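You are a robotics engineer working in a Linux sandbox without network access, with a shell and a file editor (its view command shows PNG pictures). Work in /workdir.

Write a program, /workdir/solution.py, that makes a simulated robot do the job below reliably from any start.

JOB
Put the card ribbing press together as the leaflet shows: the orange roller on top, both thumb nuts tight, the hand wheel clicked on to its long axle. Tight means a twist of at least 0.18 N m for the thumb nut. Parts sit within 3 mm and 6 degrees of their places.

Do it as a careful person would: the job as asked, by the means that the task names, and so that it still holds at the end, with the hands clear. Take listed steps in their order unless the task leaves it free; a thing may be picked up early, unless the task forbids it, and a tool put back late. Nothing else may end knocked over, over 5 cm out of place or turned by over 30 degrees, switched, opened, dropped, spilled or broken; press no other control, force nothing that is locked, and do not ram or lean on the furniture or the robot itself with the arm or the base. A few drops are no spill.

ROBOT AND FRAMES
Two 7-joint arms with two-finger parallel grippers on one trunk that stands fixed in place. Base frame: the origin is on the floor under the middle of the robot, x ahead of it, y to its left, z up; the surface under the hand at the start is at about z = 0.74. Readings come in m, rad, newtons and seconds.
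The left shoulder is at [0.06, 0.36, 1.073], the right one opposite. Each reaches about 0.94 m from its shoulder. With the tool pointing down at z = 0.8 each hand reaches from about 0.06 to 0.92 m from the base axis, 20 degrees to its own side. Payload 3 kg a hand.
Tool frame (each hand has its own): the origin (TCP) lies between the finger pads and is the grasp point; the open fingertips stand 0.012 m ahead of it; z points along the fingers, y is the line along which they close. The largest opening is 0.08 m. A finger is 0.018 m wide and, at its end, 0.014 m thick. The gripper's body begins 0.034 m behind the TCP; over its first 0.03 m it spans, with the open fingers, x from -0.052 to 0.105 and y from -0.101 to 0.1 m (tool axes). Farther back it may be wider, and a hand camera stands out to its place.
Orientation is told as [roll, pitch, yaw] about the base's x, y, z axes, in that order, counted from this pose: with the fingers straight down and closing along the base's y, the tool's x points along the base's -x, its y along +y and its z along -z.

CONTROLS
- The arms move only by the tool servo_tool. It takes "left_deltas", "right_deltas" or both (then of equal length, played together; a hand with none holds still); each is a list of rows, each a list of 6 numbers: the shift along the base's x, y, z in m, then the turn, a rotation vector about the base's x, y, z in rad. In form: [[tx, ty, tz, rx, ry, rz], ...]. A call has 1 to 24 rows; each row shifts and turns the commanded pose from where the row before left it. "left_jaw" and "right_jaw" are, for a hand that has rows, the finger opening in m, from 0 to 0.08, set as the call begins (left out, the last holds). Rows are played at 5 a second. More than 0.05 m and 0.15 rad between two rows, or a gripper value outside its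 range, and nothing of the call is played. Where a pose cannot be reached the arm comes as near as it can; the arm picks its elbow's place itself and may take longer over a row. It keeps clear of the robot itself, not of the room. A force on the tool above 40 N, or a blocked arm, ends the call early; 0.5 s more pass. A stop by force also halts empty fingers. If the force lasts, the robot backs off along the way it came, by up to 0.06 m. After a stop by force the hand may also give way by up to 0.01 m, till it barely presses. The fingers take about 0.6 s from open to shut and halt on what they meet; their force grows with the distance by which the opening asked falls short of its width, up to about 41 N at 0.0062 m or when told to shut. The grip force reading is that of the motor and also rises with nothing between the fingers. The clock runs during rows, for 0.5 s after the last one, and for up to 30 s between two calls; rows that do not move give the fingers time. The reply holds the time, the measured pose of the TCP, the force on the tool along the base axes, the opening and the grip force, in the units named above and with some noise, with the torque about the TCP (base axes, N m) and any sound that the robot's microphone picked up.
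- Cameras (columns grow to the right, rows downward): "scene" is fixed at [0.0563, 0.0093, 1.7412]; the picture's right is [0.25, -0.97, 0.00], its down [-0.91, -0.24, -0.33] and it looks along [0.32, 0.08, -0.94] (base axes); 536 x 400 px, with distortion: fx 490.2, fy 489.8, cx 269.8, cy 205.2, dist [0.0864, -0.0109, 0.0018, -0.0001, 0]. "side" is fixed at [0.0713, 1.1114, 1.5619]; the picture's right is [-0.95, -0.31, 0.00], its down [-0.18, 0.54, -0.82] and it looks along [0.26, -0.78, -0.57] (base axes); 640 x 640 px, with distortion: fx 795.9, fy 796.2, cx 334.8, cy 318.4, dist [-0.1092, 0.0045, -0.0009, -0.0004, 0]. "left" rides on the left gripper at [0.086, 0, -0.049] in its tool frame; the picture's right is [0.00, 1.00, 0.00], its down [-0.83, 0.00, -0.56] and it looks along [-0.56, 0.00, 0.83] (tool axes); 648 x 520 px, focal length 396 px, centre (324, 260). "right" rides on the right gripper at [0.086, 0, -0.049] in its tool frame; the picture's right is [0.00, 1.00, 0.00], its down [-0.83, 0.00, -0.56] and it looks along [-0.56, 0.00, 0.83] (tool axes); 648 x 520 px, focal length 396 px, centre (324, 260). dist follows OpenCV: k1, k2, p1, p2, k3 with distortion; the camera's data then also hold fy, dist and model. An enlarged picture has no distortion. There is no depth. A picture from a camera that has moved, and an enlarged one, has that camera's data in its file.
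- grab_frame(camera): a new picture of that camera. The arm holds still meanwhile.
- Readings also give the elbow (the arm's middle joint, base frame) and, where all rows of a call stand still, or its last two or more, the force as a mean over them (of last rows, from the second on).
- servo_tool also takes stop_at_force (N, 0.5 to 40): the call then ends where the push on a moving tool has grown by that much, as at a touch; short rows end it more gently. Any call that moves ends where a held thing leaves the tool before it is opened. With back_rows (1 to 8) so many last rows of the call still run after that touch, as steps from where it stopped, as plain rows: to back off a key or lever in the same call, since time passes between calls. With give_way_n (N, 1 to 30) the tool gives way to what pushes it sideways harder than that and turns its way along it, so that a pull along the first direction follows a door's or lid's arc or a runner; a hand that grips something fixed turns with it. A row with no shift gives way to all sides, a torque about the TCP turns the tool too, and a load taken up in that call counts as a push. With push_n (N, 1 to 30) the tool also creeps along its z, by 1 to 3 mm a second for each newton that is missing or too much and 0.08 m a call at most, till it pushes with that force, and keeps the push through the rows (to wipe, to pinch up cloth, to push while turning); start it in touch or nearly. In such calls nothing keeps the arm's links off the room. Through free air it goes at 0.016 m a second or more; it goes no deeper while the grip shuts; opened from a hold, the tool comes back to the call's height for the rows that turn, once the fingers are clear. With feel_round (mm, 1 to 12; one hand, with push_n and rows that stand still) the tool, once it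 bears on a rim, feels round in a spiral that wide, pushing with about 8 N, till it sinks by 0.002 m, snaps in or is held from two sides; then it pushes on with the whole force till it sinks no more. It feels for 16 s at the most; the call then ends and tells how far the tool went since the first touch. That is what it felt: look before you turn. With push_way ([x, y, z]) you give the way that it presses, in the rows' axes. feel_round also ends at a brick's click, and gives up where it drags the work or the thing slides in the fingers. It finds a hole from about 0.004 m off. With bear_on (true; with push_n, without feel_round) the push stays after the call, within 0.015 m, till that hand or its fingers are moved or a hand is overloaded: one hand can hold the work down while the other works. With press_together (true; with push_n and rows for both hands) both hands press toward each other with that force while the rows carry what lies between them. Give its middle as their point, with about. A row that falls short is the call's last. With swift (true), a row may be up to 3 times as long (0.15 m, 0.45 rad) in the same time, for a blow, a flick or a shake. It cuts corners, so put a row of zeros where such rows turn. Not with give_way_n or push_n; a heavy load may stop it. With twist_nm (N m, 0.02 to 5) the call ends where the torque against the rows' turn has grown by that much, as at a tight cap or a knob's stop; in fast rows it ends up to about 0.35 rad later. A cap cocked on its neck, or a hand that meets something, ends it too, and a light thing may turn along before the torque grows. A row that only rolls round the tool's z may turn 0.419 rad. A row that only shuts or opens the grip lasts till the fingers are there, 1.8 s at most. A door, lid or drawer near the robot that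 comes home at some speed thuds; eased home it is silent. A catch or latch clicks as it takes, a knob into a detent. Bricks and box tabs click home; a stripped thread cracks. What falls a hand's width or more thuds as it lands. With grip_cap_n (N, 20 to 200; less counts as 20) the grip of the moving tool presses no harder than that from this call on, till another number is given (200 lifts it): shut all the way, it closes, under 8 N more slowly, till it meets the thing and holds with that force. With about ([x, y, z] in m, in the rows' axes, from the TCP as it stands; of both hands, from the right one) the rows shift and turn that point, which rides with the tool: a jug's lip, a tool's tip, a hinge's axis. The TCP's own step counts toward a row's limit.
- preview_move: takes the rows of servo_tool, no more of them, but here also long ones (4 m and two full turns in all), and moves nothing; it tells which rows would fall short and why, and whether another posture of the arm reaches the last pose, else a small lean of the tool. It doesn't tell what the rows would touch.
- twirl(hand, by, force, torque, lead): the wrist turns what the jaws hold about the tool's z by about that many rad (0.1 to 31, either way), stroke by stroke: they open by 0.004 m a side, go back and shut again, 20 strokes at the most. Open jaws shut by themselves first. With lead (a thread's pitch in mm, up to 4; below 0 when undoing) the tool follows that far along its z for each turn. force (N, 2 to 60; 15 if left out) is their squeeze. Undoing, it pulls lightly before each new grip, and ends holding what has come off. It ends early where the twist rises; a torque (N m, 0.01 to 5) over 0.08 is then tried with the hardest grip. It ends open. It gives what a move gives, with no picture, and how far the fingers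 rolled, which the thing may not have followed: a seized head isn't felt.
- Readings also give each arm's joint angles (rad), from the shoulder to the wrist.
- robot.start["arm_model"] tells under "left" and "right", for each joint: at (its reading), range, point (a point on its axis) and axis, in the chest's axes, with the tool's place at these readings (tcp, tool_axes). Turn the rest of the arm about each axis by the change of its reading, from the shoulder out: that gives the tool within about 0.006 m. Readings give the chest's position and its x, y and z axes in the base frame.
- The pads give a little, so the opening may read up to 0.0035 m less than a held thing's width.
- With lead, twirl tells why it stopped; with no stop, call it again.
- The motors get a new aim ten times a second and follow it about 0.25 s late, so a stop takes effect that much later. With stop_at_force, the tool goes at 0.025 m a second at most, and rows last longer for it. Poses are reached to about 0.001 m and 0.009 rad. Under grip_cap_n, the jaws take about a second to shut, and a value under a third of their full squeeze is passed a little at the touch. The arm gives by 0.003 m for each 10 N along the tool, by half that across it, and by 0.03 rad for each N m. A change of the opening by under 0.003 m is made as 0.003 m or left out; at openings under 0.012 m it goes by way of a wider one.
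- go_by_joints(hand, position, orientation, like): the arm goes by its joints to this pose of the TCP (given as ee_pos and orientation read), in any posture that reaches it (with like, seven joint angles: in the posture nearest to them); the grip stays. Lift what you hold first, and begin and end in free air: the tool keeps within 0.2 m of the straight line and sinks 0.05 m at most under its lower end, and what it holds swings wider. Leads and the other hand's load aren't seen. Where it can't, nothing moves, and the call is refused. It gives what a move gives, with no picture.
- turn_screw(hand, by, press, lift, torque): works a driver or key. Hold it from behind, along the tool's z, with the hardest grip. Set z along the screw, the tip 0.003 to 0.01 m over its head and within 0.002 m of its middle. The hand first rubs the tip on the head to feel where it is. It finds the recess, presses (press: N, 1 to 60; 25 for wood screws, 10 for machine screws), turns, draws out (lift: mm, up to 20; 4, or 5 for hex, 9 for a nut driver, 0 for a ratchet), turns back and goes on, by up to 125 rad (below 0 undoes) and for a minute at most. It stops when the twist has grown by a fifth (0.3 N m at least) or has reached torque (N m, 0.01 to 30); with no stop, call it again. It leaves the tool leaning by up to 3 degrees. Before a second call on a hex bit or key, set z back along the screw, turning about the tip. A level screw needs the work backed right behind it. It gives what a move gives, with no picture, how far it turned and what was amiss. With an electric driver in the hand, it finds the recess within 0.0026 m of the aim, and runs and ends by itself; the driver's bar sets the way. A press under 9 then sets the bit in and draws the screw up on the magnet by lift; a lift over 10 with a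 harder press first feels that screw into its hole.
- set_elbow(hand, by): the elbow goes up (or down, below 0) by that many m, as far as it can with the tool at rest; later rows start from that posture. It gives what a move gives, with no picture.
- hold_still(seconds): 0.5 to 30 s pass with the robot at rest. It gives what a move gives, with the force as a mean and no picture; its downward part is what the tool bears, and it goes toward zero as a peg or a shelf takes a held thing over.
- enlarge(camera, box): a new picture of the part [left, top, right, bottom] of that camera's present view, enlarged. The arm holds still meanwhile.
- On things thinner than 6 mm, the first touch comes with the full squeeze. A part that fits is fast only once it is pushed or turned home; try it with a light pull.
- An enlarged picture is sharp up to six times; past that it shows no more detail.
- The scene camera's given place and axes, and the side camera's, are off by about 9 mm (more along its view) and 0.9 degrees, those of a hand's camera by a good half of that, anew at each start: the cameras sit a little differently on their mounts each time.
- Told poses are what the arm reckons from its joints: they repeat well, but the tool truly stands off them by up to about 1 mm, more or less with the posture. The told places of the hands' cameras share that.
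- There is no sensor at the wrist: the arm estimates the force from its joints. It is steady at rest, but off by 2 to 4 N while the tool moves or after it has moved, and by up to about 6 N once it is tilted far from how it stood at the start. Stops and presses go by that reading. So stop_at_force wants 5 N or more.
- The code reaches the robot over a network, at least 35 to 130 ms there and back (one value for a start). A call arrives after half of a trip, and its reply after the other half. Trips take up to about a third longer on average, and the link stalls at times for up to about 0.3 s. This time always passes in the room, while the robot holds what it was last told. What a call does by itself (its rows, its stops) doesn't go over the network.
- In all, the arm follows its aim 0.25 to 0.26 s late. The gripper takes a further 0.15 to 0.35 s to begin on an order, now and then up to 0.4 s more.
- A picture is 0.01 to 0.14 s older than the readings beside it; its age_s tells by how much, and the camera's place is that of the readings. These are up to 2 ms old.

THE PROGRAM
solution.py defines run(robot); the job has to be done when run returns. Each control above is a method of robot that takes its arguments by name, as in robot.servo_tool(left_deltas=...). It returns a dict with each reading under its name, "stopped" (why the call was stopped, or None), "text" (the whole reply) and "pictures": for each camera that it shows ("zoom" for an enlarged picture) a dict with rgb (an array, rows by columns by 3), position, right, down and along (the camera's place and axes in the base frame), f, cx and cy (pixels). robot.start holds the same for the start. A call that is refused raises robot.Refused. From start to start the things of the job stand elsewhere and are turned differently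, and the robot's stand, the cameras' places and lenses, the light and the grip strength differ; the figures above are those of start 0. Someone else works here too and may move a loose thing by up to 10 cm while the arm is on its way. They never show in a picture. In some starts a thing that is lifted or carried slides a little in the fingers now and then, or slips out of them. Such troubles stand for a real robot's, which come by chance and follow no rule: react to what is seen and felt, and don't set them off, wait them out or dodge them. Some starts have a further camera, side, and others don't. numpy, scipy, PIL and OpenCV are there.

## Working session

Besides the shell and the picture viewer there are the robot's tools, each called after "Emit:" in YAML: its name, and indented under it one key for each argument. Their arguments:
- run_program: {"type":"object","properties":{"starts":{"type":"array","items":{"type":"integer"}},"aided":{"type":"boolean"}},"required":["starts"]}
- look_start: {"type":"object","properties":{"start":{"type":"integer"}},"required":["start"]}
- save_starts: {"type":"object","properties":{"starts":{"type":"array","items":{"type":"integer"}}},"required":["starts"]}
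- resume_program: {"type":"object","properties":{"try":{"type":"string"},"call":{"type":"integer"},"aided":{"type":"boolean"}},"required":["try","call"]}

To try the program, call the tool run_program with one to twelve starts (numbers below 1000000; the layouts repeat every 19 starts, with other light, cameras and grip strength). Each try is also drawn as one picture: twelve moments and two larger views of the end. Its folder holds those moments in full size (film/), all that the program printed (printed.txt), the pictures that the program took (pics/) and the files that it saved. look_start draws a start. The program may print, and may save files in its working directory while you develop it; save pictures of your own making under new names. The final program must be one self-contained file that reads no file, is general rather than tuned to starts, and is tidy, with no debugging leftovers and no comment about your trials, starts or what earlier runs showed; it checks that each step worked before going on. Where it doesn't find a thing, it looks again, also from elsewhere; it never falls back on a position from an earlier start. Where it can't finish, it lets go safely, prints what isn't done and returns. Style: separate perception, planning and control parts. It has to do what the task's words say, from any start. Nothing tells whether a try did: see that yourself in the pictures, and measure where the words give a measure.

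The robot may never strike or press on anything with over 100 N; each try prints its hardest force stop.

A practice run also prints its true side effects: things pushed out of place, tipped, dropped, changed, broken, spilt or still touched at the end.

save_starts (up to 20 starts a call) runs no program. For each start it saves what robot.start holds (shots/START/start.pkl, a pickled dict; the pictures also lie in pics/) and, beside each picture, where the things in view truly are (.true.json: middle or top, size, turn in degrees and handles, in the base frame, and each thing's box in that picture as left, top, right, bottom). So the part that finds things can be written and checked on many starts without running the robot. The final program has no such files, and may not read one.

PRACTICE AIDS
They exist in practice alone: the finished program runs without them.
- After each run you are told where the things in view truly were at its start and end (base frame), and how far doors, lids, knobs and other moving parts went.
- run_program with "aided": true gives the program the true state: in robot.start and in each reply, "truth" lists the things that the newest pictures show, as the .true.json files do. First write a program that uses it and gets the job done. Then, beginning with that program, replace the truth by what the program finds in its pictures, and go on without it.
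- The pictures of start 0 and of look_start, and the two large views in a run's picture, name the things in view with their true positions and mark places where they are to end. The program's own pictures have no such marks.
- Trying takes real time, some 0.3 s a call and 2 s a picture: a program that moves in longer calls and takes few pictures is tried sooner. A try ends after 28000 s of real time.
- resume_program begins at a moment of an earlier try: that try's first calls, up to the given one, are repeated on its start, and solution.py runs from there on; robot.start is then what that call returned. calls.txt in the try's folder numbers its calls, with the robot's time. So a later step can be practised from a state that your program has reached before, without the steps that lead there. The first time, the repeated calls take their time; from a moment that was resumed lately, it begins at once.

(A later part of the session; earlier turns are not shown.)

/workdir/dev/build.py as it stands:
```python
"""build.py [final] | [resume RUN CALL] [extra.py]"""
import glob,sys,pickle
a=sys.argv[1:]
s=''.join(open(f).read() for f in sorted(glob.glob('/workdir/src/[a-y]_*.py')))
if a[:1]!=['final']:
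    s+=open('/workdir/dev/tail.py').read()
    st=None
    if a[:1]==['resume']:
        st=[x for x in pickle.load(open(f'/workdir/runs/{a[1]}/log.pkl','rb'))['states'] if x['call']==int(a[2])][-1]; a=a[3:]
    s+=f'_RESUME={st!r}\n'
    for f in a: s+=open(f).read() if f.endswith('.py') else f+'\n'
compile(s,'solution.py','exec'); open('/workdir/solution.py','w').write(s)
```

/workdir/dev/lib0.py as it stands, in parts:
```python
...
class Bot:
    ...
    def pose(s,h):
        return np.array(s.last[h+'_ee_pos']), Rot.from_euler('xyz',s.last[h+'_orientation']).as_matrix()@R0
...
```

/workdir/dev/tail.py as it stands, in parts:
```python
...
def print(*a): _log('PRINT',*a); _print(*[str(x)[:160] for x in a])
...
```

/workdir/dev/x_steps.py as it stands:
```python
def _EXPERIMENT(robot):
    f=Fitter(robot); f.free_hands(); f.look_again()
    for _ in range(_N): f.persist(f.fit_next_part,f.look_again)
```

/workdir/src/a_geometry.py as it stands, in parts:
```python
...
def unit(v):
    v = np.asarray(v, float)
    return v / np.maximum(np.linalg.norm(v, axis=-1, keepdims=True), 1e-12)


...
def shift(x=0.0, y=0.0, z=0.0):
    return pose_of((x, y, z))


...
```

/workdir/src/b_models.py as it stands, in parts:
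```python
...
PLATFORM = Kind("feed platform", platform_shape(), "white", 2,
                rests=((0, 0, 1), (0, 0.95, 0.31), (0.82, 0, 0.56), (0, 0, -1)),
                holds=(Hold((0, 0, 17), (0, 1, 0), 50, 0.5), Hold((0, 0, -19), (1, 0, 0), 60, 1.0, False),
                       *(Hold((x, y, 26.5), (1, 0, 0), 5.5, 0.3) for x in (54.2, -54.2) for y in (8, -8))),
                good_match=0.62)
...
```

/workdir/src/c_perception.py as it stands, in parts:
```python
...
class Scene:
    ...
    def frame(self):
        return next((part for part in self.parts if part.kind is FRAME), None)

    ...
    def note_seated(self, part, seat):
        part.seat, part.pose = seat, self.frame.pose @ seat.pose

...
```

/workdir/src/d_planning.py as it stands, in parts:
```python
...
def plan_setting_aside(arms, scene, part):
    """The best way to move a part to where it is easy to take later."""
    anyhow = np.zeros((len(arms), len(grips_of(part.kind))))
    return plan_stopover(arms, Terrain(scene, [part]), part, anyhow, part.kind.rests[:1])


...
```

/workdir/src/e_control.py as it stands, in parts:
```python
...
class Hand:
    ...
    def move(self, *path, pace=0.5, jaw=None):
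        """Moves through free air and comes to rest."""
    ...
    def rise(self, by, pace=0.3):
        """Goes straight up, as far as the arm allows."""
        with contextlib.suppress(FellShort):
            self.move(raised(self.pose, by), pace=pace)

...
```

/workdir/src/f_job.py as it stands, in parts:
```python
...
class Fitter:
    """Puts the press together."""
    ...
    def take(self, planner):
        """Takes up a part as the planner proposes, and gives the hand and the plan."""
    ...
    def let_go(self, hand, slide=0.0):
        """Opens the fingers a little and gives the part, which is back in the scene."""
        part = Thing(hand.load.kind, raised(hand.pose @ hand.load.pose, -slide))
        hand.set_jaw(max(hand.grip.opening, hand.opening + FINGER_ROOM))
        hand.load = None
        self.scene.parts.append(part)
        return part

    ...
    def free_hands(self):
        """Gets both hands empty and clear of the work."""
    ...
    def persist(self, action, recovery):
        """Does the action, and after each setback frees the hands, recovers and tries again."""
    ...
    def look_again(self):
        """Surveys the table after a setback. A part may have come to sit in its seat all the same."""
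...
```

Emit:
resume_program:
  try: "046_start198"
  call: 416

```text
start 198: the program ran to its end; ended at 964 s after 18 calls; force stops 0; side effects: none; picture: runs/049_start198/film.png
truly, at the start (base frame, m): press frame middle [0.702, -0.114, 0.802], turned -101.0 degrees; bearing block middle [0.756, 0.13, 0.763], turned -140.0 degrees; bearing block middle [0.496, 0.198, 0.763], turned 12.0 degrees; bearing block middle [0.471, -0.024, 0.763], turned -138.0 degrees; bearing block middle [0.498, 0.049, 0.763], turned -103.0 degrees; ribbed roller middle [0.57, 0.22, 0.765], turned 2.0 degrees; ribbed roller middle [0.57, -0.329, 0.765], turned 8.0 degrees; feed platform middle [0.741, 0.323, 0.777], turned -155.0 degrees; feed platform middle [0.741, -0.311, 0.777], turned 159.0 degrees; top plate middle [0.513, -0.123, 0.753], turned -178.0 degrees; thumb nut middle [0.446, -0.196, 0.749], turned -109.0 degrees; thumb nut middle [0.635, -0.296, 0.755], turned 94.0 degrees; hand wheel middle [0.655, -0.38, 0.776], turned -92.0 degrees; black project board middle [0.625, -0.05, 0.751], turned -90.0 degrees; ribbing press leaflet middle [0.966, -0.078, 0.873], turned -94.0 degrees
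truly, at the end (base frame, m): press frame middle [0.702, -0.114, 0.802], turned -101.0 degrees; bearing block middle [0.716, -0.041, 0.787], turned -101.0 degrees; bearing block middle [0.688, -0.188, 0.787], turned -101.0 degrees; bearing block middle [0.688, -0.188, 0.817], turned -101.0 degrees; bearing block middle [0.716, -0.041, 0.817], turned -101.0 degrees; ribbed roller middle [0.702, -0.116, 0.792], turned -11.0 degrees; ribbed roller middle [0.701, -0.123, 0.822], turned 169.0 degrees; feed platform middle [0.655, -0.106, 0.791], turned -101.0 degrees; feed platform middle [0.748, -0.122, 0.791], turned 79.0 degrees; top plate middle [0.702, -0.115, 0.84], turned -101.0 degrees; thumb nut middle [0.445, -0.196, 0.749], turned -109.0 degrees; thumb nut middle [0.707, -0.192, 0.855], turned 30.0 degrees; hand wheel middle [0.655, -0.38, 0.776], turned -155.0 degrees
```

```bash
cd /workdir; cut -c1-150 runs/049_start198/dev.txt | head -40; ls -d runs/01[6-9]* runs/02[0-7]*; for d in runs/01[89]* runs/020* runs/02[2-7]*; do echo $d $(grep -c 'identify feed platform' $d/dev.txt) $(grep -c 'plan.* feed platform' $d/dev.txt) $(head -1 $d/calls.txt | cut -c1-100); done
```

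```text
[6 943s] find_frame frame m=0.56 n=375 d=0.8/0.1  
[6 943s] find_frame frame m=0.47 n=298 d=1.0/0.0  
[9 952s] find_frame frame m=0.64 n=342 d=3.0/0.1  
[9 952s] find_in_seat platform m=0.86 n=371 d=0.9/0.6  
[13 959s] find_frame frame m=0.59 n=342 d=2.1/0.1  
[13 959s] find_frame frame m=0.51 n=291 d=0.8/0.1  
[14 959s] identify hand wheel m=0.18 at [ 416. -184.  767.] tilt 103  
[15 959s] identify hand wheel m=0.27 at [ 994. -340.  768.] tilt 105  
[16 959s] identify thumb nut m=0.12 at [713. -27. 809.] tilt 87  
[17 959s] identify thumb nut m=0.80 at [ 447. -197.  748.] tilt 14  
[18 959s] identify hand wheel m=0.84 at [ 654. -383.  777.] tilt 89  
[18 959s] END
runs/016_start40
runs/016_start52
runs/016_start53
runs/016_start56
runs/017_start57
runs/017_start58
runs/017_start59
runs/017_start60
runs/017_start61
runs/017_start62
runs/017_start63
runs/017_start64
runs/017_start65
runs/017_start66
runs/018_start57
runs/019_start53
runs/020_start52
runs/021_start100
runs/021_start101
runs/021_start102
runs/021_start103
runs/021_start104
runs/021_start105
runs/021_start106
runs/021_start107
runs/022_start107
runs/023_start100
runs/024_start100
runs/025_start101
runs/026_start102
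runs/027_start106
runs/018_start57 0 0 1 1.4 s servo_tool
runs/019_start53 2 0 1 1.8 s servo_tool
runs/020_start52 1 1 1 1.4 s servo_tool
runs/022_start107 23 0 1 1.6 s servo_tool
runs/023_start100 24 0 1 1.4 s servo_tool
runs/024_start100 4 1 1 1.4 s servo_tool
runs/025_start101 1 2 1 1.4 s servo_tool
runs/026_start102 1 2 1 1.4 s servo_tool
runs/027_start106 7 7 1 1.6 s servo_tool
```

```bash
cd /workdir; for r in 025_start101 026_start102 020_start52; do echo $r; head -12 runs/$r/dev.txt | cut -c1-140; done; for r in 021_start101 021_start102 016_start52; do echo $r; grep -nE "DROP|drop|Setback|slipped" runs/$r/dev.txt | cut -c1-120 | tail -8; done
```

```text
025_start101
[4 714s] find_frame frame m=0.41 n=838 d=0.6/0.0 err [ 0.7 -0.2 -0.6] t0/0 
[4 714s] find_frame frame m=0.34 n=866 d=2.1/0.1 err [ 0.4  2.3 -0.3] t0/0 
[5 714s] identify top plate m=0.91 at [416. -40. 756.] tilt 0 err [ 1.   0.4 -0.2] t0/0 
[6 714s] identify orange roller m=0.78 at [533. -17. 776.] tilt 77 err [ 1.2  1.2 -0.4] t77/77 
[7 714s] identify feed platform m=0.75 at [607.  89. 801.] tilt 42 err [ 0.8 -0.4 -2.9] t42/43 (7s)
[8 714s] identify hand wheel m=0.34 at [365. -33. 766.] tilt 82 err [-225.6  193.1  -10.1] t82/90 
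[9 714s] identify hand wheel m=0.24 at [362. 438. 766.] tilt 93 err [-229.3  664.4   -9.8] t93/90 
[10 714s] identify hand wheel m=0.22 at [ 922. -154.  760.] tilt 18 err [331.1  72.2 -15.5] t18/90 
[11 714s] identify hand wheel m=0.20 at [465. 715. 767.] tilt 118 err [-126.   941.    -8.7] t118/90 
[12 714s] identify hand wheel m=0.19 at [612. 717. 767.] tilt 108 err [ 21.1 943.2  -8.7] t108/90 
[13 714s] identify hand wheel m=0.16 at [693. 717. 768.] tilt 67 err [101.7 942.6  -7.7] t67/90 
[14 714s] identify thumb nut m=0.85 at [591. 399. 756.] tilt 0 err [-1.5  1.1  1.1] t0/0 
026_start102
[5 704s] find_frame frame m=0.39 n=787 d=1.4/0.1 err [-0.6 -0.7  0.9] t0/0 
[5 704s] find_frame frame m=0.44 n=821 d=0.8/0.2 err [-1.1 -0.   0.9] t0/0 
[6 704s] identify top plate m=0.12 at [ 481. -154.  775.] tilt 30 err [-9.1 72.4 19.5] t30/0 
[7 704s] identify orange roller m=0.78 at [716. -73. 822.] tilt 90 err [-1.5  0.4  0.6] t90/90 
[8 704s] identify hand wheel m=0.13 at [ 744. -165.  774.] tilt 91 err [ 84.4 153.4  -1.8] t91/90 
[9 704s] identify feed platform m=0.82 at [777. -87. 793.] tilt 9 err [ 0.9 -2.3 -2.5] t9/9 
[10 704s] identify hand wheel m=0.07 at [429. 604. 766.] tilt 97 err [-230.8  922.1  -10.2] t97/90 
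[11 704s] identify hand wheel m=0.25 at [522. 633. 766.] tilt 92 err [-138.4  950.8   -9.8] t92/90 
[12 704s] identify hand wheel m=0.24 at [555. 624. 766.] tilt 89 err [-104.6  942.2   -9.8] t89/90 
[13 704s] identify hand wheel m=0.18 at [1033. -292.  769.] tilt 71 err [373.4  25.9  -7.4] t71/90 
[14 704s] identify thumb nut m=0.87 at [644. 302. 759.] tilt 30 err [1.9 1.3 3.8] t30/0 
[15 704s] identify thumb nut m=0.04 at [741.   4. 825.] tilt 89 err [  99.2 -296.8   70. ] t89/0 
020_start52
[4 801s] find_frame frame m=0.54 n=628 d=0.9/0.1 err [0.5 0.1 0.7] t0/0 
[4 801s] find_frame frame m=0.53 n=610 d=0.8/0.1 err [-1.  -0.2  0.5] t0/0 
[5 801s] identify top plate m=0.46 at [543. -73. 782.] tilt 15 err [-5.2 14.7 26. ] t15/0 
[6 801s] identify feed platform m=0.91 at [532. -31. 784.] tilt 90 err [ 0.7 -0.5 -1.4] t90/90 
[7 801s] identify hand wheel m=0.20 at [443. -16. 775.] tilt 114 err [-61.7 314.2  -0.7] t114/90 
[8 801s] identify hand wheel m=0.08 at [563.  56. 866.] tilt 66 err [ 58.2 386.4  90.1] t66/90 
[9 801s] identify hand wheel m=0.24 at [264. 586. 767.] tilt 104 err [-241.   916.5   -8.8] t104/90 
[10 801s] identify hand wheel m=0.18 at [268.  20. 766.] tilt 98 err [-236.8  350.2   -9.7] t98/90 
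[11 801s] identify hand wheel m=0.44 at [ 830. -243.  767.] tilt 109 err [324.9  87.   -8.7] t109/90 
[12 801s] identify hand wheel m=0.14 at [407. 612. 766.] tilt 91 err [-97.7 942.   -9.8] t91/90 
[13 801s] identify thumb nut m=0.89 at [ 591. -151.  756.] tilt 0 err [-0.5  0.6  0.8] t0/0 
[14 801s] identify thumb nut m=0.85 at [348.  66. 756.] tilt 0 err [0.2 0.5 0.6] t0/0 
021_start101
282:[391 680s] DROP orange roller 38 51 [-83.  58. 125.]
283:[392 681s] PRINT Setback: x
305:[414 693s] PRINT Setback: there is no way to take the part
326:[433 725s] PRINT Setback: there is no way to take the part
347:[452 756s] PRINT Setback: there is no way to take the part
368:[471 788s] PRINT Setback: there is no way to take the part
390:[491 821s] PRINT Setback: there is no way to take the part
411:[510 854s] PRINT Setback: there is no way to take the part
021_start102
339:[452 855s] DROP top plate 8 9 [ -1.  -8. 142.]
340:[453 856s] PRINT Setback: x
371:[493 920s] PRINT Setback: the fingers missed the feed platform
392:[523 974s] PRINT Setback: the right hand fell short
419:[563 1045s] PRINT Setback: the feed platform could not be made out
447:[603 1115s] PRINT Setback: the feed platform could not be made out
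475:[646 1191s] PRINT Setback: the feed platform could not be made out
504:[683 1273s] PRINT Setback: the feed platform could not be made out
016_start52
333:[450 785s] DROP top plate 4 8 [526.64 -18.43 900.98]
334:[451 787s] PRINT Setback: dropped on purpose
348:[466 801s] PRINT Setback: there is no way to take the part
363:[483 827s] PRINT Setback: there is no way to take the part
378:[500 857s] PRINT Setback: there is no way to take the part
392:[516 885s] PRINT Setback: there is no way to take the part
407:[533 911s] PRINT Setback: there is no way to take the part
422:[550 938s] PRINT Setback: there is no way to take the part
```

```bash
cd /workdir; python dev/build.py resume 021_start102 453 dev/x_steps.py '_N=1'
```

```text
(no output)
```

Emit:
resume_program:
  try: "021_start102"
  call: 453
  aided: true

```text
refused: try: one of 046_start199, 046_start202, 046_start200, 046_start205, 046_start197, 046_start203, 046_start196, 046_start198, 046_start195, 047_start198, 048_start198, 049_start198
```

```bash
cd /workdir; cut -c1-150 runs/050_start102/dev.txt | grep -v "hand wheel" | head -50
```

```text
cut: runs/050_start102/dev.txt: No such file or directory
```

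```bash
cd /workdir; grep -E "plan.* (feed platform|bearing block|orange)" runs/046_start195/dev.txt | cut -c1-120; cat > dev/x_tip.py <<'E'
def _EXPERIMENT(robot):
    f=Fitter(robot); f.free_hands(); sc=f.scene
    part=[p for p in sc.built_in if p.kind is PLATFORM][0]; seat=part.seat; part.seat=None
    hand,tr=f.take(lambda: plan_setting_aside(f.arms,sc,part))
    out=(sc.frame.pose@seat.pose-sc.frame.pose)[:3,3]*(1,1,0); out=unit(out)
    hand.move(shift(*0.005*out)@hand.pose,pace=0.2)
    p=f.let_go(hand); hand.rise(0.08); sc.note_seated(p,seat)
    f.free_hands(); f.look_again()
    print([(p.kind.name,p.seat is not None) for p in sc.parts if p.kind is PLATFORM])
    f.persist(f.fit_next_part,f.look_again)
E
```

```text
[30 16s] plan_transfer bearing block 1.5 left hold [0 0 7] gc 0.0 tilt 12 15 slide 26  
[70 113s] plan_transfer bearing block 1.6 right hold [0 0 7] gc 0.0 tilt 15 15 slide 26  
[87 142s] plan_transfer bearing block 1.2 right hold [0 0 7] gc 0.0 tilt 0 0 slide 26  
[128 211s] plan_transfer bearing block 1.2 right hold [0 0 7] gc 0.0 tilt 0 0 slide 26  
[170 287s] plan_transfer bearing block 1.4 right hold [0 0 7] gc 0.0 tilt 0 0 slide 30  
[211 364s] plan_transfer bearing block 1.4 right hold [0 0 7] gc 0.0 tilt 0 0 slide 30  
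[261 480s] plan_transfer feed platform 0.3 left hold [54  8 26] gc 0.3 tilt 1 0 slide 0  
[277 504s] plan_transfer feed platform 0.6 right hold [-54  -8  26] gc 0.3 tilt 16 15 slide 0  
[316 569s] plan_transfer feed platform 0.3 right hold [54 -8 26] gc 0.3 tilt 1 0 slide 0  
[333 594s] plan_transfer bearing block 4.5 left hold [0 0 7] gc 0.0 tilt 1 0 slide 0 STOPOVER (16s)
[350 645s] plan_transfer bearing block 2.4 left hold [0 0 7] gc 0.0 tilt 45 45 slide 0  
[367 673s] plan_transfer bearing block 7.4 right hold [-9  0 -8] gc 0.5 tilt 2 0 slide 0 STOPOVER (8s)
[385 728s] plan_transfer bearing block 4.8 left hold [9 0 8] gc 0.5 tilt 30 60 slide 0 STOPOVER 
[403 772s] plan_transfer bearing block 0.0 right hold [0 0 7] gc 0.0 tilt 0 0 slide 0  
[421 804s] plan_transfer orange roller 0.1 left hold [0 0 0] gc 0.0 tilt 1 0 slide 0  
```

```bash
cd /workdir; python dev/build.py resume 046_start195 421 dev/x_tip.py
```

```text
(no output)
```

Emit:
resume_program:
  try: "046_start195"
  call: 421
  aided: true

```text
start 195: the program ran to its end; ended at 889 s after 56 calls; force stops 0; side effects: none; picture: runs/050_start195/film.png
truly, at the start (base frame, m): press frame middle [0.556, 0.056, 0.802], turned -2.0 degrees; bearing block middle [0.394, 0.25, 0.763], turned 170.0 degrees; bearing block middle [0.571, 0.543, 0.76], turned -13.0 degrees; bearing block middle [0.442, 0.234, 0.763], turned 136.0 degrees; bearing block middle [0.275, 0.159, 0.753], turned 161.0 degrees; ribbed roller middle [0.42, 0.37, 0.765], turned 1.0 degrees; ribbed roller middle [0.42, -0.179, 0.765], turned 6.0 degrees; feed platform middle [0.345, 0.367, 0.777], turned -115.0 degrees; feed platform middle [0.519, -0.153, 0.777], turned -167.0 degrees; top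 plate middle [0.389, 0.052, 0.756], turned 86.0 degrees; thumb nut middle [0.502, 0.472, 0.755], turned -90.0 degrees; thumb nut middle [0.312, -0.103, 0.755], turned 179.0 degrees; hand wheel middle [0.505, -0.23, 0.776], turned -92.0 degrees; black project board middle [0.475, 0.1, 0.751], turned -90.0 degrees; ribbing press leaflet middle [0.792, 0.155, 0.873], turned -92.0 degrees; folded teal t-shirt middle [0.646, -0.482, 0.771], turned -89.0 degrees
truly, at the end (base frame, m): press frame middle [0.556, 0.056, 0.802], turned -3.0 degrees; bearing block middle [0.63, 0.054, 0.787], turned 178.0 degrees; bearing block middle [0.481, 0.06, 0.817], turned 178.0 degrees; bearing block middle [0.481, 0.06, 0.787], turned 178.0 degrees; bearing block middle [0.631, 0.053, 0.817], turned 177.0 degrees; ribbed roller middle [0.556, 0.057, 0.792], turned 88.0 degrees; ribbed roller middle [0.42, -0.179, 0.765], turned 10.0 degrees; feed platform middle [0.557, 0.103, 0.791], turned -2.0 degrees; feed platform middle [0.553, 0.009, 0.791], turned 177.0 degrees; top plate middle [0.389, 0.052, 0.756], turned 86.0 degrees; thumb nut middle [0.502, 0.472, 0.755], turned -90.0 degrees; thumb nut middle [0.312, -0.103, 0.755], turned 179.0 degrees; hand wheel middle [0.505, -0.23, 0.776], turned -121.0 degrees; black project board middle [0.475, 0.1, 0.751], turned -90.0 degrees; ribbing press leaflet middle [0.792, 0.155, 0.873], turned -92.0 degrees
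[('feed platform', True), ('feed platform', False)]
```

```bash
cd /workdir; cut -c1-150 runs/050_start195/dev.txt | grep -v "hand wheel" | head -50
```

```text
[2 809s] find_again platform m=0.95 n=366 d=0.6/0.2 err [ 0.3 -0.5 -0.1] t0/0 
[4 811s] fit platform m=0.96 n=641 d=0.3/0.2 err [ 0.1 -0.6  0.2] t0/0 
[5 813s] feel reach_for short 0.3 F [0.5 1.  1.1] 
[6 814s] set_jaw right 5.5 27.7N 
[8 816s] find_in_hand platform m=0.94 n=215 d=0.6/0.7 err [ 0.7 -0.3 -0.1] t1/0 
[15 827s] find_frame frame m=0.53 n=696 d=0.7/0.2 err [0.5 0.5 1.2] t0/0 
[15 827s] find_frame frame m=0.47 n=682 d=0.9/0.0 err [0.  1.  0.8] t0/0 
[19 838s] find_frame frame m=0.69 n=492 d=0.4/0.1 err [0.2 0.2 1.4] t0/0 
[19 838s] find_in_seat platform m=0.22 n=378 d=0.6/0.6 err [-0.  -5.7 -3. ] t0/24 
[21 840s] find_frame frame m=0.73 n=337 d=0.1/0.1 err [0.2 0.3 1.4] t0/0 
[21 840s] find_in_seat platform m=0.14 n=352 d=0.5/0.5 err [ 0.8 -5.1 -3.1] t0/24 
[23 843s] find_frame frame m=0.76 n=548 d=0.4/0.1 err [-0.1  0.   1.3] t0/0 
[23 843s] find_in_seat platform m=0.21 n=352 d=0.3/0.3 err [ 0.3 -5.6 -3.3] t0/24 
[27 851s] find_frame frame m=0.44 n=837 d=1.6/0.1 err [1.5 0.3 1.4] t0/0 
[27 851s] find_frame frame m=0.41 n=895 d=0.4/0.1 err [-0.2 -0.2  1. ] t0/0 
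[28 851s] identify top plate m=0.80 at [390.  52. 757.] tilt 1 err [ 1.4 -0.3  0.6] t1/0 
[29 851s] identify feed platform m=0.90 at [557.  13. 793.] tilt 24 err [ 3.1 -1.9 -1.7] t24/24 
[34 851s] identify thumb nut m=0.93 at [502. 472. 756.] tilt 0 err [0.1 0.2 1. ] t0/0 
[35 851s] identify thumb nut m=0.21 at [479.  60. 841.] tilt 43 err [167.1 163.2  86.2] t43/0 
[36 851s] identify thumb nut m=0.11 at [623.  53. 825.] tilt 72 err [311.3 156.2  70.2] t72/0 
[37 851s] identify orange roller m=0.50 at [ 420. -170.  763.] tilt 89 err [-0.1 -0.4 -1.4] t89/90 
[39 851s] identify thumb nut m=0.89 at [ 311. -103.  755.] tilt 3 err [-1.  -0.2  0.5] t3/0 
[39 851s] PRINT [('feed platform', True), ('feed platform', False)]
[39 851s] plan_transfer feed platform 2.5 left hold [54  8 26] gc 1.2 tilt 6 30 slide 0  
[42 872s] find_again platform m=0.96 n=199 d=2.8/0.1 err [ 1.4 -0.5  0.1] t24/24 
[44 874s] fit platform m=0.97 n=334 d=0.7/0.5 err [ 1.1 -0.2  0.6] t24/24 
[45 876s] feel reach_for short 0.3 F [ 1.5 -2.2  1.1] 
[46 877s] set_jaw left 5.7 27.9N 
[48 878s] find_in_hand platform m=0.97 n=139 d=0.3/1.3 err [0.8 0.5 0.9] t23/24 
[50 882s] find_in_hand platform m=0.96 n=139 d=0.1/0.2 err [0.3 0.3 1.1] t1/1 
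[50 882s] find_frame frame m=0.75 n=279 d=1.5/0.2 err [-0.   0.5  1.3] t0/0 
[52 884s] find_in_hand platform m=0.97 n=139 d=0.3/0.6 err [0.3 0.4 1. ] t1/1 
[52 884s] find_frame frame m=0.73 n=513 d=0.1/0.0 err [-0.   0.4  1.3] t0/0 
[53 886s] feel lower_in short 1.1 F [ 1.2 -1.7  0.8] 
[56 889s] find_frame frame m=0.72 n=180 d=0.2/0.1 err [-0.1  0.2  1.3] t0/0 
[56 889s] find_in_seat platform m=0.98 n=321 d=0.9/0.2 err [ 0.8 -0.1  0.7] t0/0 
[56 889s] END
```

```bash
cd /workdir; python dev/build.py final; python dev/lint.py; python dev/build.py; tail -3 solution.py | cut -c1-100
```

```text
unused def run
look 2485 print(f"Setback: {setback}")
look 2541 print(f"Not finished. Still to be fitted: {', '.join(left)}" if left else "The press is assembled.")
    finally: _log('END'); _pk.dump(_L,open('log.pkl','wb'))
_EXPERIMENT=None
_RESUME=None
```

Emit:
run_program:
  starts: [207,208,209,210,211,212,213,214,215,216,217,218]

```text
start 207: the program ran to its end; ended at 1079 s after 434 calls; force stops 0; side effects: none; picture: runs/051_start207/film.png
truly, at the start (base frame, m): press frame middle [0.547, 0.057, 0.802], turned -70.0 degrees; bearing block middle [0.465, 0.409, 0.763], turned 84.0 degrees; bearing block middle [0.29, 0.22, 0.759], turned 137.0 degrees; bearing block middle [0.676, 0.288, 0.753], turned 162.0 degrees; bearing block middle [0.656, 0.402, 0.76], turned -69.0 degrees; ribbed roller middle [0.42, 0.32, 0.765], turned -1.0 degrees; ribbed roller middle [0.42, -0.229, 0.765], turned 3.0 degrees; feed platform middle [0.571, 0.479, 0.777], turned -73.0 degrees; feed platform middle [0.616, -0.218, 0.777], turned -179.0 degrees; top plate middle [0.377, 0.071, 0.756], turned 83.0 degrees; thumb nut middle [0.586, 0.267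, 0.755], turned 125.0 degrees; thumb nut middle [0.353, -0.22, 0.755], turned -2.0 degrees; hand wheel middle [0.505, -0.28, 0.776], turned -92.0 degrees; black project board middle [0.475, 0.05, 0.751], turned -90.0 degrees; ribbing press leaflet middle [0.809, 0.005, 0.873], turned -84.0 degrees; folded teal t-shirt middle [0.645, -0.532, 0.771], turned -89.0 degrees
truly, at the end (base frame, m): press frame middle [0.547, 0.057, 0.802], turned -70.0 degrees; bearing block middle [0.521, 0.128, 0.787], turned 110.0 degrees; bearing block middle [0.572, -0.013, 0.817], turned -70.0 degrees; bearing block middle [0.521, 0.128, 0.817], turned 110.0 degrees; bearing block middle [0.573, -0.014, 0.787], turned -70.0 degrees; ribbed roller middle [0.547, 0.057, 0.792], turned 20.0 degrees; ribbed roller middle [0.55, 0.05, 0.822], turned 20.0 degrees; feed platform middle [0.59, 0.074, 0.791], turned -70.0 degrees; feed platform middle [0.503, 0.041, 0.791], turned -70.0 degrees; top plate middle [0.547, 0.058, 0.84], turned 110.0 degrees; thumb nut middle [0.591, -0.007, 0.855], turned 72.0 degrees; thumb nut middle [0.503, 0.121, 0.855], turned 33.0 degrees; hand wheel middle [0.582, -0.039, 0.822], turned 21.0 degrees
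The press is assembled.

start 208: the program ran to its end; ended at 1023 s after 435 calls; force stops 0; side effects: none; picture: runs/051_start208/film.png
truly, at the start (base frame, m): press frame middle [0.526, 0.064, 0.802], turned -89.0 degrees; bearing block middle [0.634, 0.052, 0.763], turned -157.0 degrees; bearing block middle [0.473, 0.248, 0.763], turned -4.0 degrees; bearing block middle [0.456, 0.424, 0.763], turned 119.0 degrees; bearing block middle [0.474, 0.352, 0.763], turned -160.0 degrees; ribbed roller middle [0.406, 0.332, 0.765], turned 0.0 degrees; ribbed roller middle [0.417, -0.217, 0.765], turned 3.0 degrees; feed platform middle [0.617, 0.448, 0.777], turned 143.0 degrees; feed platform middle [0.653, -0.255, 0.775], turned 13.0 degrees; top plate middle [0.385, 0.071, 0.756], turned 74.0 degrees; thumb nut middle [0.562, 0.213, 0.755], turned 153.0 degrees; thumb nut middle [0.608, -0.336, 0.755], turned 50.0 degrees; hand wheel middle [0.503, -0.266, 0.776], turned -93.0 degrees; black project board middle [0.466, 0.063, 0.751], turned -89.0 degrees; ribbing press leaflet middle [0.815, 0.014, 0.873], turned -94.0 degrees
truly, at the end (base frame, m): press frame middle [0.527, 0.065, 0.802], turned -89.0 degrees; bearing block middle [0.528, -0.01, 0.817], turned -89.0 degrees; bearing block middle [0.529, -0.01, 0.787], turned -89.0 degrees; bearing block middle [0.525, 0.139, 0.787], turned 91.0 degrees; bearing block middle [0.525, 0.14, 0.817], turned -89.0 degrees; ribbed roller middle [0.527, 0.065, 0.792], turned 1.0 degrees; ribbed roller middle [0.527, 0.055, 0.822], turned 1.0 degrees; feed platform middle [0.574, 0.066, 0.791], turned 92.0 degrees; feed platform middle [0.48, 0.064, 0.791], turned 91.0 degrees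; top plate middle [0.526, 0.064, 0.84], turned 91.0 degrees; thumb nut middle [0.548, -0.01, 0.855], turned -166.0 degrees; thumb nut middle [0.506, 0.139, 0.855], turned 74.0 degrees; hand wheel middle [0.529, -0.039, 0.822], turned 2.0 degrees
Setback: stopped in row 5 (left hand): the held thing left the tool
The press is assembled.

start 209: the program ran to its end; ended at 905 s after 373 calls; force stops 0; side effects: none; picture: runs/051_start209/film.png
truly, at the start (base frame, m): press frame middle [0.484, 0.109, 0.802], turned -89.0 degrees; bearing block middle [0.569, 0.462, 0.763], turned 138.0 degrees; bearing block middle [0.277, 0.354, 0.763], turned 74.0 degrees; bearing block middle [0.582, 0.235, 0.763], turned -116.0 degrees; bearing block middle [0.272, 0.304, 0.763], turned 57.0 degrees; ribbed roller middle [0.364, 0.376, 0.765], turned 0.0 degrees; ribbed roller middle [0.374, -0.173, 0.765], turned 6.0 degrees; feed platform middle [0.456, 0.443, 0.777], turned -16.0 degrees; feed platform middle [0.586, -0.174, 0.777], turned 17.0 degrees; top plate middle [0.352, 0.037, 0.756], turned 89.0 degrees; thumb nut middle [0.362, 0.251, 0.755], turned 39.0 degrees; thumb nut middle [0.277, 0.097, 0.755], turned -109.0 degrees; hand wheel middle [0.46, -0.222, 0.776], turned -92.0 degrees; ribbing press leaflet middle [0.765, 0.145, 0.873], turned -87.0 degrees; black project board middle [0.424, 0.107, 0.751], turned -89.0 degrees; folded teal t-shirt middle [0.595, -0.482, 0.771], turned -89.0 degrees
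truly, at the end (base frame, m): press frame middle [0.484, 0.108, 0.802], turned -89.0 degrees; bearing block middle [0.483, 0.184, 0.787], turned 91.0 degrees; bearing block middle [0.486, 0.033, 0.817], turned -89.0 degrees; bearing block middle [0.486, 0.033, 0.787], turned -89.0 degrees; bearing block middle [0.483, 0.184, 0.817], turned 91.0 degrees; ribbed roller middle [0.484, 0.108, 0.792], turned 1.0 degrees; ribbed roller middle [0.484, 0.1, 0.822], turned 1.0 degrees; feed platform middle [0.437, 0.108, 0.791], turned -90.0 degrees; feed platform middle [0.531, 0.109, 0.791], turned 91.0 degrees; top plate middle [0.484, 0.108, 0.84], turned 91.0 degrees; thumb nut middle [0.505, 0.034, 0.855], turned -15.0 degrees; thumb nut middle [0.463, 0.183, 0.855], turned -120.0 degrees; hand wheel middle [0.486, 0.006, 0.822], turned -179.0 degrees
The press is assembled.

start 210: the program ran to its end; ended at 969 s after 399 calls; force stops 0; side effects: none; picture: runs/051_start210/film.png
truly, at the start (base frame, m): press frame middle [0.6, -0.016, 0.802], turned -6.0 degrees; bearing block middle [0.551, -0.144, 0.763], turned -126.0 degrees; bearing block middle [0.424, 0.124, 0.763], turned -29.0 degrees; bearing block middle [0.397, 0.242, 0.763], turned -76.0 degrees; bearing block middle [0.559, 0.107, 0.763], turned -138.0 degrees; ribbed roller middle [0.465, 0.267, 0.765], turned -1.0 degrees; ribbed roller middle [0.457, -0.282, 0.765], turned 5.0 degrees; feed platform middle [0.625, 0.382, 0.777], turned -27.0 degrees; feed platform middle [0.671, -0.383, 0.777], turned 35.0 degrees; top plate middle [0.426, -0.003, 0.756], turned -91.0 degrees; thumb nut middle [0.409, -0.133, 0.755], turned 95.0 degrees; thumb nut middle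 [0.592, -0.216, 0.755], turned -44.0 degrees; hand wheel middle [0.541, -0.335, 0.776], turned -91.0 degrees; folded teal t-shirt middle [0.696, -0.582, 0.771], turned -89.0 degrees; folded teal t-shirt middle [0.699, -0.578, 0.75], turned -91.0 degrees; black project board middle [0.516, -0.004, 0.751], turned -91.0 degrees
truly, at the end (base frame, m): press frame middle [0.6, -0.016, 0.802], turned -6.0 degrees; bearing block middle [0.675, -0.023, 0.787], turned 175.0 degrees; bearing block middle [0.526, -0.008, 0.787], turned -5.0 degrees; bearing block middle [0.525, -0.008, 0.817], turned -5.0 degrees; bearing block middle [0.675, -0.022, 0.817], turned 175.0 degrees; ribbed roller middle [0.6, -0.016, 0.792], turned 85.0 degrees; ribbed roller middle [0.592, -0.015, 0.822], turned 85.0 degrees; feed platform middle [0.596, -0.062, 0.791], turned 174.0 degrees; feed platform middle [0.605, 0.031, 0.791], turned 174.0 degrees; top plate middle [0.6, -0.015, 0.84], turned 174.0 degrees; thumb nut middle [0.677, -0.003, 0.855], turned 98.0 degrees; thumb nut middle [0.524, -0.028, 0.855], turned -42.0 degrees; hand wheel middle [0.497, -0.006, 0.822], turned 85.0 degrees
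The press is assembled.

start 211: the program ran to its end; ended at 967 s after 391 calls; force stops 0; side effects: none; picture: runs/051_start211/film.png
truly, at the start (base frame, m): press frame middle [0.542, 0.114, 0.802], turned -89.0 degrees; bearing block middle [0.354, 0.445, 0.763], turned -30.0 degrees; bearing block middle [0.608, 0.388, 0.763], turned -112.0 degrees; bearing block middle [0.458, 0.523, 0.763], turned -171.0 degrees; bearing block middle [0.5, 0.345, 0.763], turned -106.0 degrees; ribbed roller middle [0.424, 0.383, 0.765], turned -3.0 degrees; ribbed roller middle [0.429, -0.166, 0.765], turned 4.0 degrees; feed platform middle [0.6, 0.493, 0.777], turned -18.0 degrees; feed platform middle [0.551, -0.059, 0.777], turned 140.0 degrees; top plate middle [0.33, 0.273, 0.756], turned 73.0 degrees; thumb nut middle [0.643, 0.332, 0.755], turned 96.0 degrees; thumb nut middle [0.363, -0.067, 0.755], turned -21.0 degrees; hand wheel middle [0.514, -0.216, 0.776], turned -93.0 degrees; black project board middle [0.482, 0.113, 0.751], turned -89.0 degrees; ribbing press leaflet middle [0.793, 0.158, 0.873], turned -85.0 degrees; folded teal t-shirt middle [0.645, -0.482, 0.771], turned -89.0 degrees
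truly, at the end (base frame, m): press frame middle [0.541, 0.114, 0.802], turned -89.0 degrees; bearing block middle [0.542, 0.039, 0.817], turned 91.0 degrees; bearing block middle [0.541, 0.189, 0.787], turned -89.0 degrees; bearing block middle [0.54, 0.19, 0.817], turned 91.0 degrees; bearing block middle [0.542, 0.039, 0.787], turned -89.0 degrees; ribbed roller middle [0.541, 0.115, 0.792], turned 0.0 degrees; ribbed roller middle [0.541, 0.105, 0.822], turned -179.0 degrees; feed platform middle [0.494, 0.113, 0.791], turned -90.0 degrees; feed platform middle [0.588, 0.114, 0.791], turned 90.0 degrees; top plate middle [0.542, 0.114, 0.84], turned 91.0 degrees; thumb nut middle [0.521, 0.189, 0.855], turned 77.0 degrees; thumb nut middle [0.562, 0.039, 0.855], turned -21.0 degrees; hand wheel middle [0.542, 0.011, 0.822], turned -180.0 degrees
The press is assembled.

start 212: the program ran to its end; ended at 972 s after 408 calls; force stops 0; side effects: none; picture: runs/051_start212/film.png
truly, at the start (base frame, m): press frame middle [0.636, 0.051, 0.802], turned 73.0 degrees; bearing block middle [0.454, 0.126, 0.763], turned 48.0 degrees; bearing block middle [0.833, 0.344, 0.755], turned -26.0 degrees; bearing block middle [0.446, 0.261, 0.763], turned 17.0 degrees; bearing block middle [0.73, 0.246, 0.763], turned 170.0 degrees; ribbed roller middle [0.52, 0.27, 0.765], turned -3.0 degrees; ribbed roller middle [0.52, -0.279, 0.765], turned 4.0 degrees; feed platform middle [0.675, 0.421, 0.777], turned 81.0 degrees; feed platform middle [0.636, -0.412, 0.777], turned -178.0 degrees; top plate middle [0.485, 0.0, 0.756], turned -90.0 degrees; thumb nut middle [0.423, -0.037, 0.755], turned -97.0 degrees; thumb nut middle [0.645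, -0.231, 0.755], turned -158.0 degrees; hand wheel middle [0.605, -0.33, 0.776], turned -91.0 degrees; black project board middle [0.575, 0.0, 0.751], turned -90.0 degrees; ribbing press leaflet middle [0.906, -0.018, 0.873], turned -89.0 degrees
truly, at the end (base frame, m): press frame middle [0.636, 0.051, 0.802], turned 73.0 degrees; bearing block middle [0.614, -0.021, 0.817], turned -107.0 degrees; bearing block middle [0.658, 0.123, 0.787], turned -107.0 degrees; bearing block middle [0.614, -0.021, 0.787], turned -107.0 degrees; bearing block middle [0.658, 0.123, 0.817], turned 73.0 degrees; ribbed roller middle [0.636, 0.051, 0.792], turned -17.0 degrees; ribbed roller middle [0.633, 0.043, 0.822], turned -17.0 degrees; feed platform middle [0.681, 0.037, 0.791], turned 73.0 degrees; feed platform middle [0.591, 0.065, 0.791], turned -107.0 degrees; top plate middle [0.636, 0.051, 0.84], turned -107.0 degrees; thumb nut middle [0.64, 0.128, 0.855], turned -79.0 degrees; thumb nut middle [0.633, -0.026, 0.855], turned -142.0 degrees; hand wheel middle [0.605, -0.048, 0.822], turned 162.0 degrees
Setback: the bearing block is not where it was
The press is assembled.

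start 213: the program ran to its end; ended at 977 s after 405 calls; force stops 0; side effects: none; picture: runs/051_start213/film.png
truly, at the start (base frame, m): press frame middle [0.598, -0.055, 0.802], turned 87.0 degrees; bearing block middle [0.717, 0.367, 0.763], turned 14.0 degrees; bearing block middle [0.557, 0.144, 0.763], turned 158.0 degrees; bearing block middle [0.553, 0.345, 0.763], turned 167.0 degrees; bearing block middle [0.648, 0.334, 0.763], turned -173.0 degrees; ribbed roller middle [0.507, 0.275, 0.765], turned 1.0 degrees; ribbed roller middle [0.519, -0.274, 0.765], turned 7.0 degrees; feed platform middle [0.679, 0.215, 0.777], turned 74.0 degrees; feed platform middle [0.755, -0.354, 0.776], turned -40.0 degrees; top plate middle [0.461, 0.057, 0.756], turned 88.0 degrees; thumb nut middle [0.462, 0.206, 0.755], turned -123.0 degrees; thumb nut middle [0.432, -0.251, 0.755], turned -113.0 degrees; hand wheel middle [0.605, -0.323, 0.776], turned -91.0 degrees; black project board middle [0.568, 0.007, 0.751], turned -89.0 degrees; folded teal t-shirt middle [0.745, -0.582, 0.771], turned -89.0 degrees; folded teal t-shirt middle [0.748, -0.578, 0.75], turned -91.0 degrees
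truly, at the end (base frame, m): press frame middle [0.597, -0.055, 0.802], turned 88.0 degrees; bearing block middle [0.6, 0.021, 0.787], turned 88.0 degrees; bearing block middle [0.594, -0.129, 0.787], turned 88.0 degrees; bearing block middle [0.595, -0.13, 0.817], turned 88.0 degrees; bearing block middle [0.6, 0.021, 0.817], turned -92.0 degrees; ribbed roller middle [0.597, -0.055, 0.792], turned -2.0 degrees; ribbed roller middle [0.597, -0.063, 0.822], turned 178.0 degrees; feed platform middle [0.644, -0.056, 0.791], turned 88.0 degrees; feed platform middle [0.55, -0.052, 0.791], turned -93.0 degrees; top plate middle [0.597, -0.054, 0.84], turned 88.0 degrees; thumb nut middle [0.581, 0.021, 0.855], turned -144.0 degrees; thumb nut middle [0.614, -0.13, 0.855], turned -86.0 degrees; hand wheel middle [0.593, -0.157, 0.822], turned 178.0 degrees
The press is assembled.

start 214: the program ran to its end; ended at 1097 s after 446 calls; force stops 0; side effects: none; picture: runs/051_start214/film.png
truly, at the start (base frame, m): press frame middle [0.556, 0.056, 0.802], turned -2.0 degrees; bearing block middle [0.394, 0.25, 0.763], turned 170.0 degrees; bearing block middle [0.571, 0.543, 0.76], turned -13.0 degrees; bearing block middle [0.442, 0.234, 0.763], turned 136.0 degrees; bearing block middle [0.275, 0.159, 0.753], turned 161.0 degrees; ribbed roller middle [0.42, 0.37, 0.765], turned 1.0 degrees; ribbed roller middle [0.42, -0.179, 0.765], turned 6.0 degrees; feed platform middle [0.345, 0.367, 0.777], turned -115.0 degrees; feed platform middle [0.519, -0.153, 0.777], turned -167.0 degrees; top plate middle [0.389, 0.052, 0.756], turned 86.0 degrees; thumb nut middle [0.502, 0.472, 0.755], turned -90.0 degrees; thumb nut middle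 [0.312, -0.103, 0.755], turned 179.0 degrees; hand wheel middle [0.505, -0.23, 0.776], turned -92.0 degrees; ribbing press leaflet middle [0.792, 0.155, 0.873], turned -92.0 degrees; black project board middle [0.475, 0.1, 0.751], turned -90.0 degrees; folded teal t-shirt middle [0.646, -0.482, 0.771], turned -89.0 degrees
truly, at the end (base frame, m): press frame middle [0.556, 0.056, 0.802], turned -2.0 degrees; bearing block middle [0.631, 0.053, 0.787], turned 177.0 degrees; bearing block middle [0.482, 0.06, 0.817], turned 178.0 degrees; bearing block middle [0.481, 0.059, 0.787], turned 178.0 degrees; bearing block middle [0.632, 0.053, 0.817], turned 178.0 degrees; ribbed roller middle [0.556, 0.056, 0.792], turned 88.0 degrees; ribbed roller middle [0.547, 0.056, 0.822], turned -92.0 degrees; feed platform middle [0.558, 0.103, 0.791], turned -2.0 degrees; feed platform middle [0.554, 0.01, 0.791], turned 177.0 degrees; top plate middle [0.555, 0.056, 0.84], turned -3.0 degrees; thumb nut middle [0.632, 0.073, 0.855], turned -145.0 degrees; thumb nut middle [0.48, 0.04, 0.855], turned -176.0 degrees; hand wheel middle [0.453, 0.06, 0.822], turned 88.0 degrees
The press is assembled.

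start 215: the program ran to its end; ended at 986 s after 426 calls; force stops 0; side effects: none; picture: runs/051_start215/film.png
truly, at the start (base frame, m): press frame middle [0.642, 0.052, 0.802], turned -110.0 degrees; bearing block middle [0.455, 0.229, 0.763], turned 115.0 degrees; bearing block middle [0.459, 0.424, 0.763], turned 31.0 degrees; bearing block middle [0.448, 0.115, 0.763], turned -70.0 degrees; bearing block middle [0.642, 0.564, 0.753], turned 42.0 degrees; ribbed roller middle [0.513, 0.375, 0.765], turned 1.0 degrees; ribbed roller middle [0.506, -0.174, 0.765], turned 7.0 degrees; feed platform middle [0.703, 0.443, 0.777], turned -56.0 degrees; feed platform middle [0.426, -0.226, 0.777], turned -86.0 degrees; top plate middle [0.425, -0.037, 0.756], turned 105.0 degrees; thumb nut middle [0.592, 0.398, 0.755], turned -53.0 degrees; thumb nut middle [0.663, -0.229, 0.755], turned -97.0 degrees; hand wheel middle [0.59, -0.226, 0.776], turned -92.0 degrees; black project board middle [0.564, 0.104, 0.751], turned -91.0 degrees; ribbing press leaflet middle [0.895, 0.067, 0.873], turned -93.0 degrees
truly, at the end (base frame, m): press frame middle [0.642, 0.052, 0.802], turned -110.0 degrees; bearing block middle [0.615, -0.019, 0.787], turned 69.0 degrees; bearing block middle [0.669, 0.122, 0.817], turned 69.0 degrees; bearing block middle [0.668, 0.122, 0.787], turned -111.0 degrees; bearing block middle [0.616, -0.018, 0.817], turned 69.0 degrees; ribbed roller middle [0.641, 0.051, 0.792], turned -21.0 degrees; ribbed roller middle [0.639, 0.043, 0.822], turned -21.0 degrees; feed platform middle [0.685, 0.036, 0.791], turned -110.0 degrees; feed platform middle [0.598, 0.069, 0.791], turned -111.0 degrees; top plate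 middle [0.641, 0.052, 0.84], turned 70.0 degrees; thumb nut middle [0.634, -0.025, 0.855], turned -95.0 degrees; thumb nut middle [0.65, 0.129, 0.855], turned -81.0 degrees; hand wheel middle [0.605, -0.045, 0.822], turned 142.0 degrees
The press is assembled.

start 216: the program ran to its end; ended at 911 s after 379 calls; force stops 0; side effects: none; picture: runs/051_start216/film.png
truly, at the start (base frame, m): press frame middle [0.729, -0.084, 0.802], turned -97.0 degrees; bearing block middle [0.608, 0.145, 0.763], turned 135.0 degrees; bearing block middle [0.518, 0.327, 0.763], turned 19.0 degrees; bearing block middle [0.713, 0.13, 0.763], turned 157.0 degrees; bearing block middle [0.532, 0.132, 0.763], turned -179.0 degrees; ribbed roller middle [0.574, 0.282, 0.765], turned 3.0 degrees; ribbed roller middle [0.575, -0.267, 0.765], turned 9.0 degrees; feed platform middle [0.766, 0.378, 0.777], turned -121.0 degrees; feed platform middle [0.756, -0.265, 0.777], turned 113.0 degrees; top plate middle [0.49, -0.226, 0.756], turned -69.0 degrees; thumb nut middle [0.642, 0.301, 0.755], turned 116.0 degrees; thumb nut middle [0.657, -0.384, 0.755], turned -21.0 degrees; hand wheel middle [0.66, -0.318, 0.776], turned -91.0 degrees; black project board middle [0.629, 0.012, 0.751], turned -90.0 degrees; folded teal t-shirt middle [0.795, -0.582, 0.771], turned -89.0 degrees
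truly, at the end (base frame, m): press frame middle [0.729, -0.084, 0.802], turned -97.0 degrees; bearing block middle [0.721, -0.159, 0.787], turned 84.0 degrees; bearing block middle [0.72, -0.158, 0.817], turned -97.0 degrees; bearing block middle [0.737, -0.009, 0.817], turned 84.0 degrees; bearing block middle [0.738, -0.009, 0.787], turned 84.0 degrees; ribbed roller middle [0.73, -0.084, 0.792], turned -6.0 degrees; ribbed roller middle [0.728, -0.092, 0.822], turned 174.0 degrees; feed platform middle [0.682, -0.078, 0.791], turned -96.0 degrees; feed platform middle [0.775, -0.089, 0.791], turned 83.0 degrees; top plate middle [0.73, -0.083, 0.84], turned 83.0 degrees; thumb nut middle [0.718, -0.007, 0.855], turned 87.0 degrees; thumb nut middle [0.74, -0.161, 0.855], turned -73.0 degrees; hand wheel middle [0.718, -0.186, 0.822], turned 173.0 degrees
The press is assembled.

start 217: the program ran to its end; ended at 938 s after 396 calls; force stops 0; side effects: none; picture: runs/051_start217/film.png
truly, at the start (base frame, m): press frame middle [0.702, -0.114, 0.802], turned -101.0 degrees; bearing block middle [0.756, 0.13, 0.763], turned -140.0 degrees; bearing block middle [0.496, 0.198, 0.763], turned 12.0 degrees; bearing block middle [0.471, -0.024, 0.763], turned -138.0 degrees; bearing block middle [0.498, 0.049, 0.763], turned -103.0 degrees; ribbed roller middle [0.57, 0.22, 0.765], turned 2.0 degrees; ribbed roller middle [0.57, -0.329, 0.765], turned 8.0 degrees; feed platform middle [0.741, 0.323, 0.777], turned -155.0 degrees; feed platform middle [0.741, -0.311, 0.777], turned 159.0 degrees; top plate middle [0.513, -0.123, 0.753], turned -178.0 degrees; thumb nut middle [0.446, -0.196, 0.749], turned -109.0 degrees; thumb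 nut middle [0.635, -0.296, 0.755], turned 94.0 degrees; hand wheel middle [0.655, -0.38, 0.776], turned -92.0 degrees; black project board middle [0.625, -0.05, 0.751], turned -90.0 degrees; folded teal t-shirt middle [0.796, -0.632, 0.771], turned -89.0 degrees; folded teal t-shirt middle [0.799, -0.628, 0.75], turned -91.0 degrees
truly, at the end (base frame, m): press frame middle [0.702, -0.113, 0.802], turned -101.0 degrees; bearing block middle [0.716, -0.039, 0.817], turned -101.0 degrees; bearing block middle [0.688, -0.187, 0.787], turned -101.0 degrees; bearing block middle [0.716, -0.04, 0.787], turned -101.0 degrees; bearing block middle [0.688, -0.187, 0.817], turned -101.0 degrees; ribbed roller middle [0.702, -0.113, 0.792], turned -11.0 degrees; ribbed roller middle [0.701, -0.122, 0.822], turned -11.0 degrees; feed platform middle [0.656, -0.104, 0.791], turned -101.0 degrees; feed platform middle [0.748, -0.122, 0.791], turned 79.0 degrees; top plate middle [0.702, -0.114, 0.84], turned -101.0 degrees; thumb nut middle [0.708, -0.191, 0.855], turned -175.0 degrees; thumb nut middle [0.697, -0.036, 0.855], turned 39.0 degrees; hand wheel middle [0.683, -0.215, 0.822], turned 169.0 degrees
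The press is assembled.

start 218: the program ran to its end; ended at 890 s after 379 calls; force stops 0; side effects: none; picture: runs/051_start218/film.png
truly, at the start (base frame, m): press frame middle [0.537, 0.156, 0.802], turned -89.0 degrees; bearing block middle [0.48, 0.497, 0.763], turned 31.0 degrees; bearing block middle [0.477, 0.444, 0.763], turned -150.0 degrees; bearing block middle [0.341, 0.24, 0.763], turned -55.0 degrees; bearing block middle [0.354, 0.378, 0.763], turned -60.0 degrees; ribbed roller middle [0.419, 0.425, 0.765], turned -1.0 degrees; ribbed roller middle [0.425, -0.124, 0.765], turned 6.0 degrees; feed platform middle [0.633, 0.456, 0.777], turned -61.0 degrees; feed platform middle [0.508, -0.019, 0.777], turned -88.0 degrees; top plate middle [0.391, 0.09, 0.756], turned 105.0 degrees; thumb nut middle [0.54, 0.311, 0.755], turned 58.0 degrees; thumb nut middle [0.33, -0.062, 0.755], turned -138.0 degrees; hand wheel middle [0.51, -0.174, 0.776], turned -93.0 degrees; black project board middle [0.477, 0.156, 0.751], turned -89.0 degrees; folded teal t-shirt middle [0.646, -0.432, 0.771], turned -89.0 degrees; folded teal t-shirt middle [0.648, -0.428, 0.75], turned -91.0 degrees
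truly, at the end (base frame, m): press frame middle [0.537, 0.157, 0.802], turned -89.0 degrees; bearing block middle [0.536, 0.232, 0.787], turned 91.0 degrees; bearing block middle [0.536, 0.232, 0.817], turned -89.0 degrees; bearing block middle [0.538, 0.082, 0.787], turned -89.0 degrees; bearing block middle [0.538, 0.082, 0.817], turned -89.0 degrees; ribbed roller middle [0.537, 0.157, 0.792], turned -179.0 degrees; ribbed roller middle [0.537, 0.147, 0.822], turned 1.0 degrees; feed platform middle [0.583, 0.158, 0.791], turned -89.0 degrees; feed platform middle [0.49, 0.156, 0.791], turned -90.0 degrees; top plate middle [0.538, 0.158, 0.84], turned 91.0 degrees; thumb nut middle [0.516, 0.231, 0.855], turned 96.0 degrees; thumb nut middle [0.557, 0.082, 0.855], turned -144.0 degrees; hand wheel middle [0.539, 0.053, 0.822], turned 4.0 degrees
The press is assembled.
```

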